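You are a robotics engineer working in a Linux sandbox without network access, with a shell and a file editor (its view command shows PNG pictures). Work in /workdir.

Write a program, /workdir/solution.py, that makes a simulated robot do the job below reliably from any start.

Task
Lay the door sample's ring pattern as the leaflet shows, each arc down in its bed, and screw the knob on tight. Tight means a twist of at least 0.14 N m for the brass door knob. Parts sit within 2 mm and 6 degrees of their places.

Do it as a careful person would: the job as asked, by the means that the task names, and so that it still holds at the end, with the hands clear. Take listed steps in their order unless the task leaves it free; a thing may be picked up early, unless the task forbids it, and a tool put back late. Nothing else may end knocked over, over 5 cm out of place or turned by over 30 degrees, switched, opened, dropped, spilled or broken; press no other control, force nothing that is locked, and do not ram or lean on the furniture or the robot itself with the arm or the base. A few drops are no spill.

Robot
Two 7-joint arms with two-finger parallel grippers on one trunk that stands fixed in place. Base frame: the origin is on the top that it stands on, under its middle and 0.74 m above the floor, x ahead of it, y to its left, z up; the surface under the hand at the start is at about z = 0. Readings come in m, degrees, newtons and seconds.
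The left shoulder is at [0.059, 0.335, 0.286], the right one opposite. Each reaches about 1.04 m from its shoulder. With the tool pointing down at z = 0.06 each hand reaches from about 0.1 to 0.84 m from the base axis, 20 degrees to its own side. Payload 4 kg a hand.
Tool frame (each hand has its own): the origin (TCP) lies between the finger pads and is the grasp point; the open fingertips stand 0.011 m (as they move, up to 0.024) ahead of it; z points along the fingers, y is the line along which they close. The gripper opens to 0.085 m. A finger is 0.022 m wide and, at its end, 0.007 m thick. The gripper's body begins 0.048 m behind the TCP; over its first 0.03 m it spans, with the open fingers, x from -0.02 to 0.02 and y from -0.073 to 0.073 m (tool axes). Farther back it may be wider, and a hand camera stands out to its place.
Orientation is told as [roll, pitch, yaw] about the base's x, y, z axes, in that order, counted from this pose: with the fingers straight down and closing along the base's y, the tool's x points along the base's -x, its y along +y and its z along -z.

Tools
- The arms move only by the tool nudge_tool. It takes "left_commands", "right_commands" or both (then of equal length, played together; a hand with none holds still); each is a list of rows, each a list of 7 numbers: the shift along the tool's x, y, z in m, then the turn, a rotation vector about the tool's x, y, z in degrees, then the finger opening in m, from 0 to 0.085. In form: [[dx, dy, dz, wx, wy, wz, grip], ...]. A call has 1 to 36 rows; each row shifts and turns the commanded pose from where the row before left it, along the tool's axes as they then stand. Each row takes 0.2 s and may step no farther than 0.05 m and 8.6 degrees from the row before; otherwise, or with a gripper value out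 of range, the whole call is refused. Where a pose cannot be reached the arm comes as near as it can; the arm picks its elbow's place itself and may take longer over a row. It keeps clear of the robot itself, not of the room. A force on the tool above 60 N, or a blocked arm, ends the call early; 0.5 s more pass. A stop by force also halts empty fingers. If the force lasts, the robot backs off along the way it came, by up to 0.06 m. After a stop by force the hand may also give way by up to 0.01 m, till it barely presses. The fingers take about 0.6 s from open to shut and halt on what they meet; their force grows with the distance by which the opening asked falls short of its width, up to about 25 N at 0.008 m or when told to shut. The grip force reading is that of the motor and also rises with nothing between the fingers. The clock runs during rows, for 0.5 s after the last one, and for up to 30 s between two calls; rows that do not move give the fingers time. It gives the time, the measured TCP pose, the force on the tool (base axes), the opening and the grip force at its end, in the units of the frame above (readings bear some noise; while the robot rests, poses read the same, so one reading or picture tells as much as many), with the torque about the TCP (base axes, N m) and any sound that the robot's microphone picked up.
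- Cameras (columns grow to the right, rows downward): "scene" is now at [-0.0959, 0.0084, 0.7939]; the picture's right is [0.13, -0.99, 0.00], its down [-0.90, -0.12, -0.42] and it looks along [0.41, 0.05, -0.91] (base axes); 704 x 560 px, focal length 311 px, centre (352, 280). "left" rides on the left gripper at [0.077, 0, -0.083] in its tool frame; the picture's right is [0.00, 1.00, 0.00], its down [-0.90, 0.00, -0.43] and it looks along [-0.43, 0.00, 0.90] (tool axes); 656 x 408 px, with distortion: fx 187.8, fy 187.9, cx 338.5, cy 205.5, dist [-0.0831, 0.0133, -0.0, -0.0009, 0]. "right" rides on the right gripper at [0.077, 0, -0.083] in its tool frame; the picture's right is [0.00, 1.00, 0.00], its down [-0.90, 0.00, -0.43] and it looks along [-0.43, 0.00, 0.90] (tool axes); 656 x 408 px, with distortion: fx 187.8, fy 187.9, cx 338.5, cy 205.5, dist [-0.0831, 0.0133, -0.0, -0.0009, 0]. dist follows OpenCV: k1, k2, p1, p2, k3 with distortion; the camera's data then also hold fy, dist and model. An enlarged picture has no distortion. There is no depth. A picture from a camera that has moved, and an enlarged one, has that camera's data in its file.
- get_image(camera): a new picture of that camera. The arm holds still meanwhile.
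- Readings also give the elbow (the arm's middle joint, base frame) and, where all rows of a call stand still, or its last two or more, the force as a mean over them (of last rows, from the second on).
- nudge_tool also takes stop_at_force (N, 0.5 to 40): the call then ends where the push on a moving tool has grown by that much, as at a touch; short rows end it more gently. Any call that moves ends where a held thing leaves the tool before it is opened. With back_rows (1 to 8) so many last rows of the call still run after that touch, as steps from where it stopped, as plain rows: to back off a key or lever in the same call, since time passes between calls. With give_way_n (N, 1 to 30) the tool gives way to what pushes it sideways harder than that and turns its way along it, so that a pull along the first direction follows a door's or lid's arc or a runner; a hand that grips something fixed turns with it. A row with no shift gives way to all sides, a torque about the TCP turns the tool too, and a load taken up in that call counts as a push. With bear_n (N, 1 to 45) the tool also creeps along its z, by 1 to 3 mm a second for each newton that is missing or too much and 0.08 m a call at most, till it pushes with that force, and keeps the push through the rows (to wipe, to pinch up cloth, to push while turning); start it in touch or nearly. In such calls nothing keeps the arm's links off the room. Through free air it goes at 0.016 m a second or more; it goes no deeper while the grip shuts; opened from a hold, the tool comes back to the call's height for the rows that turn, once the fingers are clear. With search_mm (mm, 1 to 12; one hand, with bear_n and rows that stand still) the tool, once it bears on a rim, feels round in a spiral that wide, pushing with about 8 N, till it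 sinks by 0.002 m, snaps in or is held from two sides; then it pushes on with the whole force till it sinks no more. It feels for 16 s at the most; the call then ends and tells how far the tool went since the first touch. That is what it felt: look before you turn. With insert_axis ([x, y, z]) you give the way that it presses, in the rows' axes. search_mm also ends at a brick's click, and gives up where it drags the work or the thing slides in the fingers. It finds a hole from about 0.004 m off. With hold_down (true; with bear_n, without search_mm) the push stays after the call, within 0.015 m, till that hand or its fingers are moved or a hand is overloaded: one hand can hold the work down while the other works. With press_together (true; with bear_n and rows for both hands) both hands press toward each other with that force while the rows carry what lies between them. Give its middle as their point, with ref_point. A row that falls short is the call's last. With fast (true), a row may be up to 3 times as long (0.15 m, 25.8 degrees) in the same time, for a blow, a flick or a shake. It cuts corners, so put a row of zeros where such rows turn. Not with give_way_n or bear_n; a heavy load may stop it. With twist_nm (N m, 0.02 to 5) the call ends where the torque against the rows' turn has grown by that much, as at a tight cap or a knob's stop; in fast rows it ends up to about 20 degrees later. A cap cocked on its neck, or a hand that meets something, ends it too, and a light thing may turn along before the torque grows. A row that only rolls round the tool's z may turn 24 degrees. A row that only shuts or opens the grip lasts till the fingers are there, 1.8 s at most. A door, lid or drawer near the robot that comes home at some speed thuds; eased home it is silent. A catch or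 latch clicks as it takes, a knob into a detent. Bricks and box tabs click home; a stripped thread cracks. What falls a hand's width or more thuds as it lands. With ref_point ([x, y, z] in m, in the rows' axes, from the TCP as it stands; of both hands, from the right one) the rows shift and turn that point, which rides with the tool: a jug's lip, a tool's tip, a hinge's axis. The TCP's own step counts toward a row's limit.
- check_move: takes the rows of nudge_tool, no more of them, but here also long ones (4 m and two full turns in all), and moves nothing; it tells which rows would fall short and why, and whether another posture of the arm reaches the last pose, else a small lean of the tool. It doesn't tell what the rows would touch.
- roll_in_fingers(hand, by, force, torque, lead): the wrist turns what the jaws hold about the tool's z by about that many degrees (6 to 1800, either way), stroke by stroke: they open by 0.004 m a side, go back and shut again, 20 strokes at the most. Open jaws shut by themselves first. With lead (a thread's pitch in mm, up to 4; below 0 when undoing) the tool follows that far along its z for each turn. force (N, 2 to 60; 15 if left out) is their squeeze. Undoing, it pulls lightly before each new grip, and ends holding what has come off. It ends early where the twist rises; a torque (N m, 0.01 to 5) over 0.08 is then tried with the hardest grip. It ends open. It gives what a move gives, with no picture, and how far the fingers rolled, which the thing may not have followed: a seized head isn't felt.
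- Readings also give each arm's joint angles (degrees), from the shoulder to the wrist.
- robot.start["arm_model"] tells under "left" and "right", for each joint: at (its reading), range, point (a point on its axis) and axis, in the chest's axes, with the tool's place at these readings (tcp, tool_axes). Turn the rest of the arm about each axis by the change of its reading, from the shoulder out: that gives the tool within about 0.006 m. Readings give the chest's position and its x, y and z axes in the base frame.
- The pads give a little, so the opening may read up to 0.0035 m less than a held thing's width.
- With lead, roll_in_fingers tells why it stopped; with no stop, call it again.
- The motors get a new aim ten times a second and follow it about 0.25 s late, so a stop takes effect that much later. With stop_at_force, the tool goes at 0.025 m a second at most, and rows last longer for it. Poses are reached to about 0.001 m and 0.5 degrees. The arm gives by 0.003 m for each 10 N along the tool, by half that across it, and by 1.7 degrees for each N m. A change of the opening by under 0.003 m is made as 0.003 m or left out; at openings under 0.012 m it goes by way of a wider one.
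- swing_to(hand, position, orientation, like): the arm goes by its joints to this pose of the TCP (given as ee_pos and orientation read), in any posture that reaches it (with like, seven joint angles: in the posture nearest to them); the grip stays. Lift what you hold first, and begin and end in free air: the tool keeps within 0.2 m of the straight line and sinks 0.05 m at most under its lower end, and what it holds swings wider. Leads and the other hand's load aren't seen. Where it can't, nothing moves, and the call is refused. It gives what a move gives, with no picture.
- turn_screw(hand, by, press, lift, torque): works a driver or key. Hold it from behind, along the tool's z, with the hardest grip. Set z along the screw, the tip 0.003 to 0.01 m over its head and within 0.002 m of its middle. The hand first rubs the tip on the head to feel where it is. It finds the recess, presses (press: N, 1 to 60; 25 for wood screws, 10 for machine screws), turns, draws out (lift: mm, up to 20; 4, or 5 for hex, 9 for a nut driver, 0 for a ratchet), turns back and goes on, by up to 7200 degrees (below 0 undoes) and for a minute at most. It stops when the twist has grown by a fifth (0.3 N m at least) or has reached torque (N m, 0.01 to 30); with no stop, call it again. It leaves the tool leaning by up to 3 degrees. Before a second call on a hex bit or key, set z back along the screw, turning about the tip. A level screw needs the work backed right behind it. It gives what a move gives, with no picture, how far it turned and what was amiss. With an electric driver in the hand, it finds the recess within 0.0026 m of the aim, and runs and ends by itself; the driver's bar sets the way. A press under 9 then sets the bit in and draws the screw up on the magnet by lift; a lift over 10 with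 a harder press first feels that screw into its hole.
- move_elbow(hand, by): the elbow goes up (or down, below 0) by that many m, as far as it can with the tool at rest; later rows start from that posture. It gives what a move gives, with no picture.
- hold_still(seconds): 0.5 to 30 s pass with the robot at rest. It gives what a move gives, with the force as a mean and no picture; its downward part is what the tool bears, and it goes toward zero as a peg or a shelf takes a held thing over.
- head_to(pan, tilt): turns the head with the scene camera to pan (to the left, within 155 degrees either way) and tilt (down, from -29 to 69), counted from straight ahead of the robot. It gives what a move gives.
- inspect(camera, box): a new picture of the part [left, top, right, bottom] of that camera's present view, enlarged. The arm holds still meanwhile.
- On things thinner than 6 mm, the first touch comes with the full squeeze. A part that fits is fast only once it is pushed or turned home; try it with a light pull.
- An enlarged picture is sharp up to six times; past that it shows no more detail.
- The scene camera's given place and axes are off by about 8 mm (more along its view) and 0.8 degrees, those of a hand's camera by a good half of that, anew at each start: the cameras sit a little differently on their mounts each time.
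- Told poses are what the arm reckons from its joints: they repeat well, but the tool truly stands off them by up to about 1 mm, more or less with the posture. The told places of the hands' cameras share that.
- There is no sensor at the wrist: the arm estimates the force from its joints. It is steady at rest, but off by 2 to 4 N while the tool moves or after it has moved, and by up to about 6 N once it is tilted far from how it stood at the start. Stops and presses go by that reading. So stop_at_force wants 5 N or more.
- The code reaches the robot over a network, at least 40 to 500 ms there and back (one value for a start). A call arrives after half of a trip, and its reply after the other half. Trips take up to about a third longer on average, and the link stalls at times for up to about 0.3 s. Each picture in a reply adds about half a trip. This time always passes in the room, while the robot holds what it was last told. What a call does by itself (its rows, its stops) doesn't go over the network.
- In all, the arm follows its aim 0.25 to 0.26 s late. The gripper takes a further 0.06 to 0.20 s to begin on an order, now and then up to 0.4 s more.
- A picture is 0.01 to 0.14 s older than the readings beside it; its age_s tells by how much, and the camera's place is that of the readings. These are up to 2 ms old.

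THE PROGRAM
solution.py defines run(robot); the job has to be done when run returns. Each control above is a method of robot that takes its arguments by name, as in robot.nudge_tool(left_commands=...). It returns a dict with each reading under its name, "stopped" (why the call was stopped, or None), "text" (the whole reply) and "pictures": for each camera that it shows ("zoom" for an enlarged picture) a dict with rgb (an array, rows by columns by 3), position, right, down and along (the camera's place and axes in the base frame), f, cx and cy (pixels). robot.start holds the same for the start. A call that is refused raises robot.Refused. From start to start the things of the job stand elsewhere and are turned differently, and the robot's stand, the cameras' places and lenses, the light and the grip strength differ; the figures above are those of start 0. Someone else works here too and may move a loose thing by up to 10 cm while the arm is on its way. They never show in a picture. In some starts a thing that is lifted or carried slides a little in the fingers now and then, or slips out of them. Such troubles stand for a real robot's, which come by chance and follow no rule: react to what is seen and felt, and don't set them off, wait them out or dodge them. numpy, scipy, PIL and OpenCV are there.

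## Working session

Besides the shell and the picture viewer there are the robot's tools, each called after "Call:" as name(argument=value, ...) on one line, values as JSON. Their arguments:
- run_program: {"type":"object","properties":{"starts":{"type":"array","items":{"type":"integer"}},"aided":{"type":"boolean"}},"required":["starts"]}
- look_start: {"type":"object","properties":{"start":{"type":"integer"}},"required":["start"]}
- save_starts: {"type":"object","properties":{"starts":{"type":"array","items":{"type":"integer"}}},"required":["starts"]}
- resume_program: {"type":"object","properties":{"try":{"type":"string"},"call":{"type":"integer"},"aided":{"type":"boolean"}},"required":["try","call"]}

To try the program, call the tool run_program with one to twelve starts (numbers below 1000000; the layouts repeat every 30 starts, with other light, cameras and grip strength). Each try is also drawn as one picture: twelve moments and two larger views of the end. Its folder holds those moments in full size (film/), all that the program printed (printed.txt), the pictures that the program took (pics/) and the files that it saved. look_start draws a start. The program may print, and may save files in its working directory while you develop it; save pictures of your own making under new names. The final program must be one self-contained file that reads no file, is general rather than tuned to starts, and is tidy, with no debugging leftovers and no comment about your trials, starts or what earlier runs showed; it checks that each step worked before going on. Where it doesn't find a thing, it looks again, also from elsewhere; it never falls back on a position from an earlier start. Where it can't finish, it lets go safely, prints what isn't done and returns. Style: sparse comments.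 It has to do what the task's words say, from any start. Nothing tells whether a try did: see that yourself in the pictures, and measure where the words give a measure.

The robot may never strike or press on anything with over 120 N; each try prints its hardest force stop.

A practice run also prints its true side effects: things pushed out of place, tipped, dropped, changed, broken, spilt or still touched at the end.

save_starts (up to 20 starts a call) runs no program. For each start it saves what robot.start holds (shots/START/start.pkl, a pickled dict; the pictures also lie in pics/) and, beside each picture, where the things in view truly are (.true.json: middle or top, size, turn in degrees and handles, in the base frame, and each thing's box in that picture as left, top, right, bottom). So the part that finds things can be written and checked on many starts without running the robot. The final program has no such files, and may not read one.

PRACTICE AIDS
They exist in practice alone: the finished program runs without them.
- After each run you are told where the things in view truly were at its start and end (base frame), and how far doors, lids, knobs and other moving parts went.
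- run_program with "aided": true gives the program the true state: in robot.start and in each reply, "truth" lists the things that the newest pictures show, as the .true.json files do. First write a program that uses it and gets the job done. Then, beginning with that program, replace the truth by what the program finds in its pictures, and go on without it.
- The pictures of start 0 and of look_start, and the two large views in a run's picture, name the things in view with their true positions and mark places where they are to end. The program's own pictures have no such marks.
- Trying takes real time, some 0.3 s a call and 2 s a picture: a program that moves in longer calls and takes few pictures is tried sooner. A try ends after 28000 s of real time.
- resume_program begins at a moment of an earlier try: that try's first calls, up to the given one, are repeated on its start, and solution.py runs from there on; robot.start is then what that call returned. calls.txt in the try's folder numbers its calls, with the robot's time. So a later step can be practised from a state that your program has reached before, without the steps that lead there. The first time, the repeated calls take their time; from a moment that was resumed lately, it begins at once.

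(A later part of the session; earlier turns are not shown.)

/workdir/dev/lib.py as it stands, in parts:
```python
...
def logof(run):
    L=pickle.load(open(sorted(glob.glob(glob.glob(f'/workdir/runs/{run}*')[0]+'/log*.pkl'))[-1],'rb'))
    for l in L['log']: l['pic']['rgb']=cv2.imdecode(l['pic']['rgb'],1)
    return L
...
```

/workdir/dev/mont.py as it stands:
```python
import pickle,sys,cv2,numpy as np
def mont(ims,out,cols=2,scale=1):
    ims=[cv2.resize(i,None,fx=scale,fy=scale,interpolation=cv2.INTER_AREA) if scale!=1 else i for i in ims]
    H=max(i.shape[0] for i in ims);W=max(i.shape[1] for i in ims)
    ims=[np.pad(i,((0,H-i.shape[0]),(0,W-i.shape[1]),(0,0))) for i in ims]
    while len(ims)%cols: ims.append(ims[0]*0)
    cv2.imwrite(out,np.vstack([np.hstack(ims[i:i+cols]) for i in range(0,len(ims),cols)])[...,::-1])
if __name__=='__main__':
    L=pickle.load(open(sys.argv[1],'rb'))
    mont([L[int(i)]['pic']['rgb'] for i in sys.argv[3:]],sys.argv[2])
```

```bash
cd /workdir && cat src/h_job.py src/z_run.py dev/lib.py dev/ev.sh dev/show.py dev/x7.py
```

```text
TRIES, KNOB_TWIST, THREAD_LEAD, THREAD_START = 5, 0.3, 1.0, 0.0063


class Job:
    def __init__(self, robot):
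        self.room = Room()
        self.rig = Rig(robot, self.room)
        self.lookout, self.planner = Lookout(self.rig), Planner(self.rig)
        self.attempt, self.lost, self.bumps, self.tight = None, None, 0, False

    def go(self, hand, pose):
        posture = self.rig.arms[hand].solve(pose)[0]
        if not np.isfinite(posture).all():
            raise Trouble(f"out of the {hand} arm's reach")
        self.rig.travel(hand, posture, pose)

    def approach(self, part, way):
        """Bring the open hand over the part; gives the part as it lies, or None if the way no longer suits."""
        rig, hand = self.rig, way.hand
        rig.travel(other(hand), REST)
        rig.grip(hand, way.opening)
        self.go(hand, backed(part.pose @ way.hold, LOOK_BACK))
        seen = self.lookout.look_at(hand, part, 0.06)
        if seen:
            rig.move(hand, backed(seen.pose @ way.hold, NEAR_BACK))
            seen = self.lookout.look_at(hand, seen, 0.03)
        if seen:
            posture = rig.arms[hand].solve(seen.pose @ way.hold, rig.posture(hand))
            if np.isfinite(posture).all() and rig.clearance(hand, posture, ignore=[seen])[0] > -0.001:
                return seen
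        rig.move(hand, backed(part.pose @ way.hold, LOOK_BACK))
        if not seen:
            self.lookout.notice(rig.look(hand, surroundings(part, 0.16)))
            self.lookout.search(part.name, part.place)
        return None

    def take(self, part, way):
        """Pick the part up; gives False if it doesn't lie as it did."""
        rig, hand = self.rig, way.hand
        self.attempt = hand, part.pose @ way.hold
        seen = self.approach(part, way)
        if not seen:
            return False
        grasp = seen.pose @ way.hold
        rig.move(hand, backed(grasp, 0.016))
        if rig.move(hand, grasp, stop_at_force=10):
            raise Trouble(f"the fingers met something beside the {part.name}")
        rig.grip(hand, 0.0)
        note('width', part.name, round(way.width, 4), rig.width(hand), rig.reading[hand + '_finger_force'], 'moved', round(departure(part, seen), 4))
        if not -0.005 < rig.width(hand) - way.width < 0.003:
            raise Trouble(f"the fingers didn't close on the {part.name}")
        self.room.loose.remove(seen)
        gripped = fit_held(rig.look(hand, surroundings(seen, 0.015)), seen, rig.tool(hand), 1e-5)
        note('gripped', round(gripped.score, 2), mm(seen.pose, gripped.pose))
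        gripped = gripped if gripped.score > 0.65 else seen
        rig.held[hand] = gripped.at(np.linalg.inv(rig.tool(hand)) @ gripped.pose)
        rig.move(hand, raised(rig.aim[hand], max(0.02, CARRY - seen.points()[:, 2].min())))
        return True

    def let_go(self, hand):
        self.rig.held[hand] = None
        self.rig.grip(hand, min(0.085, self.rig.width(hand) + 0.008))

    def put_down(self, hand, pose):
        rig, part = self.rig, self.rig.held[hand]
        tool = pose @ np.linalg.inv(part.pose)
        self.attempt = hand, tool
        self.go(hand, raised(tool, CARRY))
        rig.move(hand, raised(tool, 0.015))
        rig.move(hand, tool, stop_at_force=8)
        self.room.loose.append(part.at(pose))
        self.let_go(hand)
        rig.move(hand, backed(rig.aim[hand], LOOK_BACK))
        self.lookout.notice(rig.look(hand, surroundings(part.at(pose), 0.05)))
        self.lookout.search(part.name, pose[:3, 3])

    def fetch(self, goal):
        """Get a part for this place into a hand that can bring it there; gives the hand."""
        for _ in range(TRIES):
            if not any(part.name == goal.name for part in self.room.loose):
                self.lookout.search(goal.name)
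            parts = sorted((part for part in self.room.loose if part.name == goal.name), key=lambda part: departure(part, goal))
            parts = [part for part in parts if not part.on_table][:1] or parts
            ways = [(way, part) for part in parts for way in [self.planner.direct(part, goal)] if way]
            ways = ways or [(way, part) for part in parts for way in [self.planner.relay(part, goal)] if way]
            if not ways:
                raise Trouble(f"no way to take the {goal.name}")
            way, part = min(ways, key=lambda entry: entry[0].cost)
            note('==', part.name, way.hand, round(way.cost, 1), 'direct' if way.rest is None else 'relay', round(tilt_of(way.hold) / DEG), self.rig.reading['t'])
            if not self.take(part, way):
                note('MOVED')
                continue
            if way.rest is None:
                return way.hand
            self.put_down(way.hand, way.rest)
        raise Trouble(f"the {goal.name} couldn't be taken")

    def line_up(self, hand, goal):
        """Look at the held part over its place; gives the tool's frame that would seat it."""
        rig, part = self.rig, self.rig.carried(hand)
        view = rig.look(hand, np.vstack([surroundings(part, 0.012), surroundings(goal, 0.035)]))
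        fitted = fit_held(view, part, rig.tool(hand), 1e-5)
        note('  held', round(fitted.score, 2), mm(part.pose, fitted.pose))
        if fitted.score > 0.7 and departure(part, fitted) > 0.002:
            note('SLID')
            rig.held[hand] = part.at(np.linalg.inv(rig.tool(hand)) @ fitted.pose)
        door = self.lookout.locate_door(view, [rig.carried(hand)])
        return door @ np.linalg.inv(self.room.door) @ goal.pose @ np.linalg.inv(rig.held[hand].pose)

    def bring(self, hand, goal):
        """Carry the held part to just over its place; gives the tool's frame that would seat it."""
        self.attempt = hand, goal.pose @ np.linalg.inv(self.rig.held[hand].pose)
        self.go(hand, raised(self.attempt[1], CARRY - BED_FLOOR))
        self.rig.move(hand, raised(self.line_up(hand, goal), 0.019))
        return self.line_up(hand, goal)

    def lay(self, bed):
        """Lower an arc in small circles, so that it finds its way between the walls before it bears on them."""
        rig, hand = self.rig, self.fetch(bed)
        seat = self.bring(hand, bed)
        stopped = rig.move(hand, raised(seat, 0.003), stop_at_force=10)
        note('  seat', bool(stopped), mm(seat, rig.tool(hand)), rig.reading[hand + '_wrist_force'])
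        if rig.tool(hand)[2, 3] - seat[2, 3] > 0.007:
            raise Trouble(f"the {bed.name} met something over its bed")
        angles = np.linspace(0, 6 * np.pi, 37)[1:]
        radii = 0.0025 * np.minimum(1, np.minimum(angles, angles[-1] - angles) / 2)
        rig.follow(hand, [rig.aim[hand] @ flat(radius * np.cos(angle), radius * np.sin(angle), 0.0045 * angle / angles[-1], 10 * radius * np.sin(1.5 * angle))
                          for angle, radius in zip(angles, radii)])
        note('  rub', mm(seat, rig.tool(hand)), rig.reading[hand + '_wrist_force'], rig.reading['stopped'])
        self.let_go(hand)
        self.room.laid.append(bed)
        rig.move(hand, raised(rig.aim[hand], 0.06))
        laid = fit_part([rig.look(hand, surroundings(bed, 0.03))], bed, ON_TABLE, (0.003, 0.0015))[0]
        note('  laid', round(laid.score, 2), round(departure(bed, laid) * 1e3, 1))
        return laid.score > 0.55 and departure(bed, laid) < 0.0035

    def lay_step(self, step):
        """Fill these beds, until they and all that were filled before are seen to be down."""
        due = self.room.laid + step
        for _ in range(2 * TRIES):
            for bed in due:
                if bed not in self.room.laid and not self.persist(self.lay, bed):
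                    break
            self.persist(self.lookout.check_beds)
            if len(self.room.laid) == len(due):
                return
        raise Trouble("an arc wouldn't go down in its bed")

    def set_knob(self, goal):
        """Set the knob on the stud, down to the start of its thread; gives the hand, which still holds it."""
        rig, hand = self.rig, self.fetch(goal)
        turned = [goal.pose @ flat(yaw=yaw * DEG) for yaw in range(0, 360, 15)]
        wrists = rig.arms[hand].solve(turned @ np.linalg.inv(rig.held[hand].pose))[:, 6]
        seat = self.bring(hand, goal.at(turned[np.nan_to_num(abs(wrists), nan=np.inf).argmin()]))
        rig.move(hand, raised(seat, 0.003), stop_at_force=8)
        note('  touch', mm(seat, rig.tool(hand)))
        if rig.tool(hand)[2, 3] - seat[2, 3] > THREAD_START + 0.002:
            rig.follow(hand, [rig.aim[hand]] * 2, bear_n=8, search_mm=5)
            note('  SEARCH', mm(seat, rig.tool(hand)), rig.reading['stopped'])
        miss = rig.tool(hand)[:3, 3] - seat[:3, 3]
        if not 0.0035 < miss[2] < THREAD_START + 0.003 or np.hypot(*miss[:2]) > 0.006:
            raise Trouble("the knob didn't go onto the stud")
        rig.held[hand] = None
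        self.room.laid.append(goal)
        return hand

    def tighten(self, hand):
        """Turn the knob until it holds the twist twice without giving way."""
        rig = self.rig
        for _ in range(8):
            stopped = rig.call("roll_in_fingers", hand=hand, by=1800, force=25, torque=KNOB_TWIST, lead=THREAD_LEAD)
            rig.aim[hand], rig.opening[hand] = rig.tool(hand), rig.width(hand)
            note('  roll', rig.tool(hand)[:3, 3].round(4), rig.reading['fingers rolled'], stopped)
            if "torque asked" in (stopped or "") and abs(rig.reading["fingers rolled"]) < 20:
                return
        raise Trouble("the knob doesn't come tight")

    def knob_is_home(self, goal):
        knob = fit_part(self.lookout.door_views(), goal, (0.02, 0.02, 0.02, 0.1, 0.1, 1e-4), (0.004, 0.002, 0.0012))[0]
        note('  knob', round(knob.score, 2), mm(goal.pose, knob.pose))
        return knob.score > 0.55 and departure(goal, knob) < 0.002

    def recover(self):
        """Get the hands free and clear, and find what has slipped."""
        rig = self.rig
        for hand in HANDS:
            if not rig.held[hand] and rig.opening[hand] == 0 and rig.width(hand) > 0.008:
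                self.let_go(hand)
            if rig.tool(hand)[2, 3] < 0.08:
                rig.move(hand, backed(rig.tool(hand), 0.04))
            if rig.held[hand]:
                spot = self.planner.parking(hand)
                if spot is None:
                    raise Trouble(f"no place to put the {rig.held[hand].name}")
                self.put_down(hand, spot)
        if self.lost:
            self.lookout.search(self.lost.name, self.lost.place)
            self.lost = None

    def persist(self, action, *arguments):
        """Do something, and after a mishap put things right and try again."""
        for tries_left in reversed(range(TRIES)):
            try:
                self.recover()
                self.attempt = None
                return action(*arguments)
            except Trouble as trouble:
                note('TROUBLE', trouble, self.rig.reading['t'])
                self.bumps += isinstance(trouble, Bump)
                if not tries_left or self.bumps > 2:
                    raise
                if isinstance(trouble, Slip):
                    self.lost = trouble.part
                elif self.attempt:
                    self.planner.failed.append((*self.attempt, np.inf if isinstance(trouble, Bump) else 2.0))

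    def work(self):
        self.persist(self.lookout.get_bearings)
        for step in beds():
            self.lay_step([bed.at(self.room.door @ bed.pose) for bed in step])
        goal = knob_seat().at(self.room.door @ knob_seat().pose)
        self.tighten(self.persist(self.set_knob, goal))
        if not self.persist(self.knob_is_home, goal):
            raise Trouble("the knob has stopped short of the door")
        self.tight = True

    def stand_down(self):
        """Set down whatever is still held and take the hands clear."""
        rig, self.lost = self.rig, None
        with suppress(Trouble):
            self.recover()
        for hand in HANDS:
            with suppress(Trouble):
                if rig.held[hand]:
                    rig.move(hand, raised(rig.aim[hand], -rig.carried(hand).points()[:, 2].min()), stop_at_force=8)
                    self.let_go(hand)
                    rig.move(hand, backed(rig.aim[hand], 0.06))
                rig.travel(hand, REST)

    def undone(self):
        arcs = INVENTORY - Counter(part.name for part in self.room.laid + [knob_seat()])
        return [f"lay {count} {name}" for name, count in arcs.items()] + ["screw the knob on tight"] * (not self.tight)


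def run(robot):
    job = Job(robot)
    try:
        job.work()
    except Trouble as trouble:
        print(f"Stopped: {trouble}. Not done: {', '.join(job.undone())}.")
    finally:
        job.stand_down()
import glob,pickle,json,numpy as np,cv2,time
from mont import mont
def load(*names):
    g={'__name__':'sol'};import types,sys
    m=types.ModuleType('sol');sys.modules['sol']=m
    for n in names or sorted(glob.glob('/workdir/src/[a-h]_*.py')):
        exec(compile(open(n).read(),n,'exec'),m.__dict__)
    return m
def truth(s):
    T={}
    for c in ['scene','left','right']:
        for t in json.load(open(f'/workdir/shots/{s%30}/pics/000_{c}.true.json'))['things']: T[(t['name'],tuple(t['centre']))]=t
    return list(T.values())
def draw(S,v,rgb,parts,scale=1):
    im=cv2.resize(rgb,None,fx=scale,fy=scale,interpolation=cv2.INTER_CUBIC)
    for p in parts:
        e=S.knob_edges() if p.kind=='knob' else S.arc_edges(p.kind)
        for u in v.project(S.apply(p.pose,e[0])): cv2.circle(im,tuple((((u+.5)*scale-.5)*16).astype(int)),10,(255,0,0),-1,cv2.LINE_AA,4)
    return im
def logof(run):
    L=pickle.load(open(sorted(glob.glob(glob.glob(f'/workdir/runs/{run}*')[0]+'/log*.pkl'))[-1],'rb'))
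    for l in L['log']: l['pic']['rgb']=cv2.imdecode(l['pic']['rgb'],1)
    return L
def view(S,l,mounts=None):
    v=S.View(l['h'],l['pic'],l['mount'] if mounts is None else mounts.get(l['h'],np.eye(4)),l.get('dist',1.0));v.blockers=l['blockers'];v.hide();return v
def mm(S,a,b): return (S.between(a,b)*np.r_[[1e3]*3,[1/S.DEG]*3]).round(1)
def dots(v,rgb,P,ok=None,scale=1,col=(255,0,0)):
    im=cv2.resize(rgb,None,fx=scale,fy=scale,interpolation=cv2.INTER_CUBIC) if scale!=1 else rgb.copy()
    scale=im.shape[1]/v.hidden.shape[1]
    for i,u in enumerate(v.project(P)):
        if abs(u).max()<5000: cv2.circle(im,tuple((((u+.5)*scale-.5)*16).astype(int)),12,col if ok is None or not ok[i] else (0,255,0),-1,cv2.LINE_AA,4)
    return im
def part_of(S,t):
    if 'knob' in t['name']: return S.Part('knob','brass',S.flat(*t['centre'][:2],S.KNOB_HEIGHT))
    c,k,_=t['name'].split();off=(S.arc_edges(k,clear=0)[0][:,0].min()+.0075)/2
    return S.Part(k,c,S.flat(*t['centre'][:2],t['centre'][2]+.007,(t['yaw']+90)*S.DEG)@S.flat(-off))
import types
def world(S,s,door):
    D=S.DEG;st=pickle.load(open(f'/workdir/shots/{s}/start.pkl','rb'));T=truth(s);room=S.Room()
    rig=S.Rig(types.SimpleNamespace(start=st),room);P=S.Planner(rig)
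    t=[t for t in T if 'leaf' in t['name']][0];room.leaflet=S.flat(*t['centre'][:2],0,(t['yaw']+90)*D)@S.flat(-.0965)
    room.door=S.flat(*door);room.loose=[part_of(S,t) for t in T if 'leaf' not in t['name']]
    return room,rig,P
def plot(S,room,centre,half=.15,px=420):
    im=np.full((px,px,3),255,np.uint8);f=lambda P:np.int32((px/2-(np.asarray(P)[:,1::-1]-centre[::-1])/half*px/2))
    cv2.fillConvexPoly(im,f(S.apply(room.door,[(a*.13,b*.13,0) for a,b in((1,1),(1,-1),(-1,-1),(-1,1))])),(90,160,90))
    cv2.fillConvexPoly(im,f(S.apply(room.door,[(a,b*.046,0) for a,b in((-.13,1),(-.13,-1),(-.156,-1),(-.156,1))])),(200,160,90))
    cv2.fillConvexPoly(im,f(S.apply(room.door,[(a*.012,b*.154,0) for a,b in((1,1),(1,-1),(-1,-1),(-1,1))])),(120,120,120))
    cv2.fillConvexPoly(im,cv2.convexHull(f(S.apply(room.leaflet,S.leaflet_corners()))),(200,200,200))
    for p in room.loose:
        for q in p.slices(): cv2.fillConvexPoly(im,cv2.convexHull(f(q)),(0,0,200))
    for c in((0,0),(.06,.33),(.06,-.33)): cv2.circle(im,tuple(f([c])[0].tolist()),int(.047/half*px/2),(0,0,0),-1)
    cv2.rectangle(im,(0,0),(px-1,px-1),(0,0,0));return im
def groups(G,key):
    out=[];last=-9
    for i,l in enumerate(G):
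        if key in l['tag']:
            if i!=last+1 or len(out[-1])>=4 or G[last]['h']!=l['h']: out.append([])
            out[-1].append(i);last=i
    return out
def lookout(S,L,l):
    S.note=lambda *a:None;S.mm=lambda *a:''
    room=S.Room();room.door,room.leaflet=L['door'],L['leaflet']
    room.laid=[S.Part(*p) for p in l['laid']];room.loose=[S.Part(*p) for p in l['loose']]
    return S.Lookout(types.SimpleNamespace(room=room))
def true_of(S,p,T):
    T=[t for t in T if t['name'].replace('door ','')==p.name]
    if not T: return None,9
    t=min(T,key=lambda t:np.linalg.norm(part_of(S,t).place-p.place));return t,np.linalg.norm(part_of(S,t).place-p.place)
def sub(f,a,b):
    f='/workdir/src/'+f;s=open(f).read();assert s.count(a)==1,(f,a,s.count(a));open(f,'w').write(s.replace(a,b))
for d in /workdir/runs/$1*; do echo "-- $(basename $d): $(grep -c == $d/notes.txt) takes, $(grep -c relay $d/notes.txt) relays"; grep -E "TROUBLE|UNSEATED|MOVED|SLID|SEARCH|search|stray|  knob" $d/notes.txt | cut -c1-130 | paste -sd'|'; done
from lib import *
import sys
S=load();L=logof(sys.argv[1]);ims=[]
for i in map(int,sys.argv[2:]):
    l=L['log'][i];v=view(S,l);im=l['pic']['rgb'].copy();print(i,l['h'],l['tag'],round(l['pic']['f']))
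    c,_=cv2.findContours(cv2.resize(v.hidden,im.shape[1::-1]),cv2.RETR_LIST,cv2.CHAIN_APPROX_NONE);cv2.drawContours(im,c,-1,(255,0,255),1)
    E=lambda k:(S.knob_edges() if k=='knob' else S.arc_edges(k))[0]
    for k,c,p in l['loose']+l['laid']: im=dots(v,im,S.apply(p,E(k)))
    for k,c,p in l['held']:
        rig=types.SimpleNamespace(reading=l['r']);im=dots(v,im,S.apply(S.Rig.tool(rig,l['h'])@p,E(k)),col=(0,255,255))
    ims.append(im)
mont(ims,'../v/a.png',cols=min(3,len(ims)))
def run(robot):
    job=Job(Spy(robot));rig=job.rig
    job.lookout.get_bearings();goal=knob_seat().at(job.room.door@knob_seat().pose)
    hand=job.persist(job.set_knob,goal)
    def yaw():
        rig.look(hand,surroundings(goal,.03));t=[t for t in rig.robot.zoom['truth'] if 'knob' in t['name']][0];return t['yaw'],t['foot_top_z'],t['tilt']
    for tq in (.1,.1,.1,.1,.14,.18,.22,.25,.25,.3,.35,.4,.5,.6,.8,1.0,1.3):
        st=rig.call('roll_in_fingers',hand=hand,by=1800,force=25,torque=tq,lead=1.)
        note('TQ',tq,rig.reading.get('fingers rolled'),st,rig.reading.get('sound'),yaw(),[l for l in rig.reading['text'].split('\n') if 'sound' in l or 'crack' in l])
    note(list(rig.reading))
```

```bash
cd /workdir/dev && python show.py 019_start9 119 120 121 122 148 149 && python -c "
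from lib import *
L=logof('019_start9')
for i in (119,148):
    l=L['log'][i]
    for t in l['truth']:
        if 'corner' in t['name']: print(i,t)
"
```

```text
119 left look/views_round/<lambda>/search 288
120 left look/views_round/<lambda>/search 291
121 left look/views_round/<lambda>/search 264
122 left look/views_round/<lambda>/search 288
148 left look/look_at/approach/take 586
149 left look/approach/take/fetch 244
119 {'name': 'cream corner arc', 'centre': [0.467, 0.21, 0.01], 'size': [0.05, 0.02, 0.014], 'yaw': -18.0, 'tilt': 90, 'foot_top_z': [-0.002, 0.023]}
119 {'name': 'cream corner arc', 'centre': [0.411, -0.049, 0.025], 'size': [0.05, 0.02, 0.014], 'yaw': 135.0, 'tilt': 0, 'foot_top_z': [0.018, 0.032]}
119 {'name': 'cream corner arc', 'centre': [0.411, -0.251, 0.025], 'size': [0.05, 0.02, 0.014], 'yaw': 44.0, 'tilt': 0, 'foot_top_z': [0.018, 0.032]}
119 {'name': 'cream corner arc', 'centre': [0.162, 0.181, 0.007], 'size': [0.05, 0.02, 0.014], 'yaw': -24.0, 'tilt': 0, 'foot_top_z': [0.0, 0.014]}
148 {'name': 'cream corner arc', 'centre': [0.467, 0.21, 0.01], 'size': [0.05, 0.02, 0.014], 'yaw': -18.0, 'tilt': 90, 'foot_top_z': [-0.002, 0.023]}
148 {'name': 'cream corner arc', 'centre': [0.411, -0.049, 0.025], 'size': [0.05, 0.02, 0.014], 'yaw': 135.0, 'tilt': 0, 'foot_top_z': [0.018, 0.032]}
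148 {'name': 'cream corner arc', 'centre': [0.411, -0.251, 0.025], 'size': [0.05, 0.02, 0.014], 'yaw': 44.0, 'tilt': 0, 'foot_top_z': [0.018, 0.032]}
148 {'name': 'cream corner arc', 'centre': [0.162, 0.181, 0.007], 'size': [0.05, 0.02, 0.014], 'yaw': -24.0, 'tilt': 0, 'foot_top_z': [0.0, 0.014]}
```

View /workdir/v/a.png

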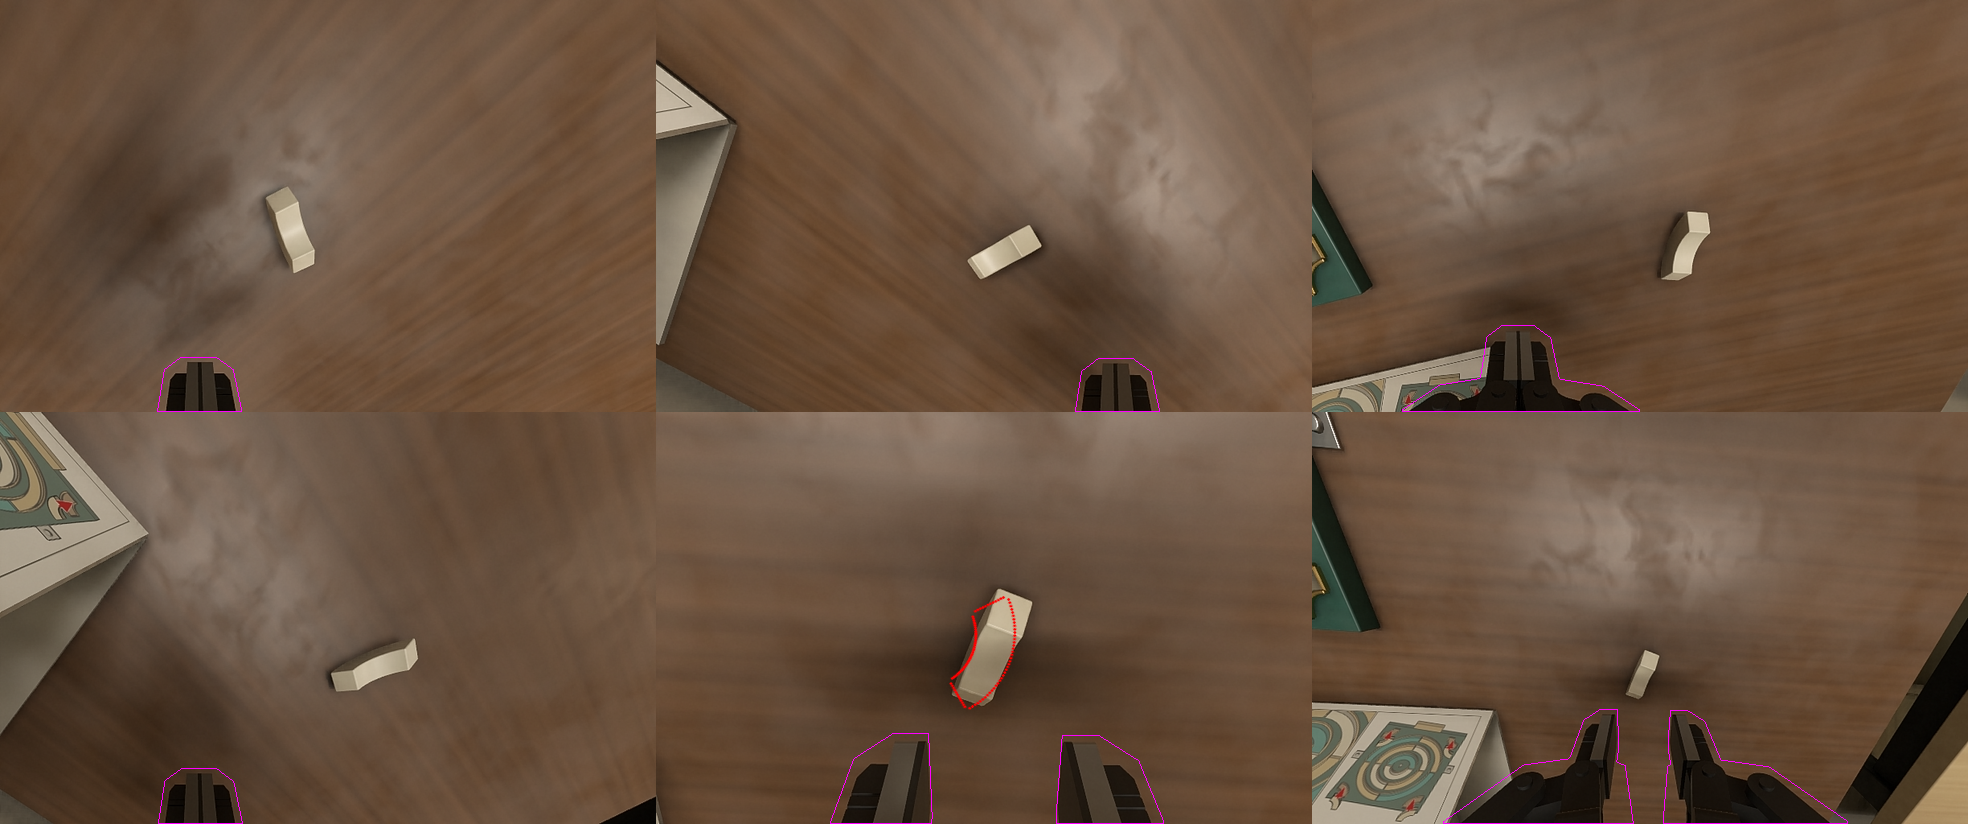

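```bash
cd /workdir/dev && ls ../shots | tr '\n' ' '; cat mont.py; python -c "
from lib import *
import os
ims=[]
for s in sorted(map(int,os.listdir('../shots'))):
    if s%30>=20: continue
    im=cv2.imread(f'../shots/{s}/pics/000_scene.png')[120:400,130:580,::-1].copy()
    im=cv2.resize(im,None,fx=.7,fy=.7,interpolation=cv2.INTER_AREA)
    cv2.putText(im,str(s),(5,20),0,.7,(255,0,0),2);ims.append(im)
mont(ims[:36],'../v/a.png',cols=6)
"; cat ../runs/01[4-9]*/notes.txt | grep -c "slipped"; cat ../runs/01[4-9]*/notes.txt | grep "slipped" | cut -d' ' -f3-5 | sort | uniq -c
```

```text
0 1 10 11 12 13 14 15 16 17 18 19 2 3 4 5 6 7 8 9 import pickle,sys,cv2,numpy as np
def mont(ims,out,cols=2,scale=1):
    ims=[cv2.resize(i,None,fx=scale,fy=scale,interpolation=cv2.INTER_AREA) if scale!=1 else i for i in ims]
    H=max(i.shape[0] for i in ims);W=max(i.shape[1] for i in ims)
    ims=[np.pad(i,((0,H-i.shape[0]),(0,W-i.shape[1]),(0,0))) for i in ims]
    while len(ims)%cols: ims.append(ims[0]*0)
    cv2.imwrite(out,np.vstack([np.hstack(ims[i:i+cols]) for i in range(0,len(ims),cols)])[...,::-1])
if __name__=='__main__':
    L=pickle.load(open(sys.argv[1],'rb'))
    mont([L[int(i)]['pic']['rgb'] for i in sys.argv[3:]],sys.argv[2])
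8
      5 cream corner arc
      2 cream inner arc
      1 gold middle arc
```

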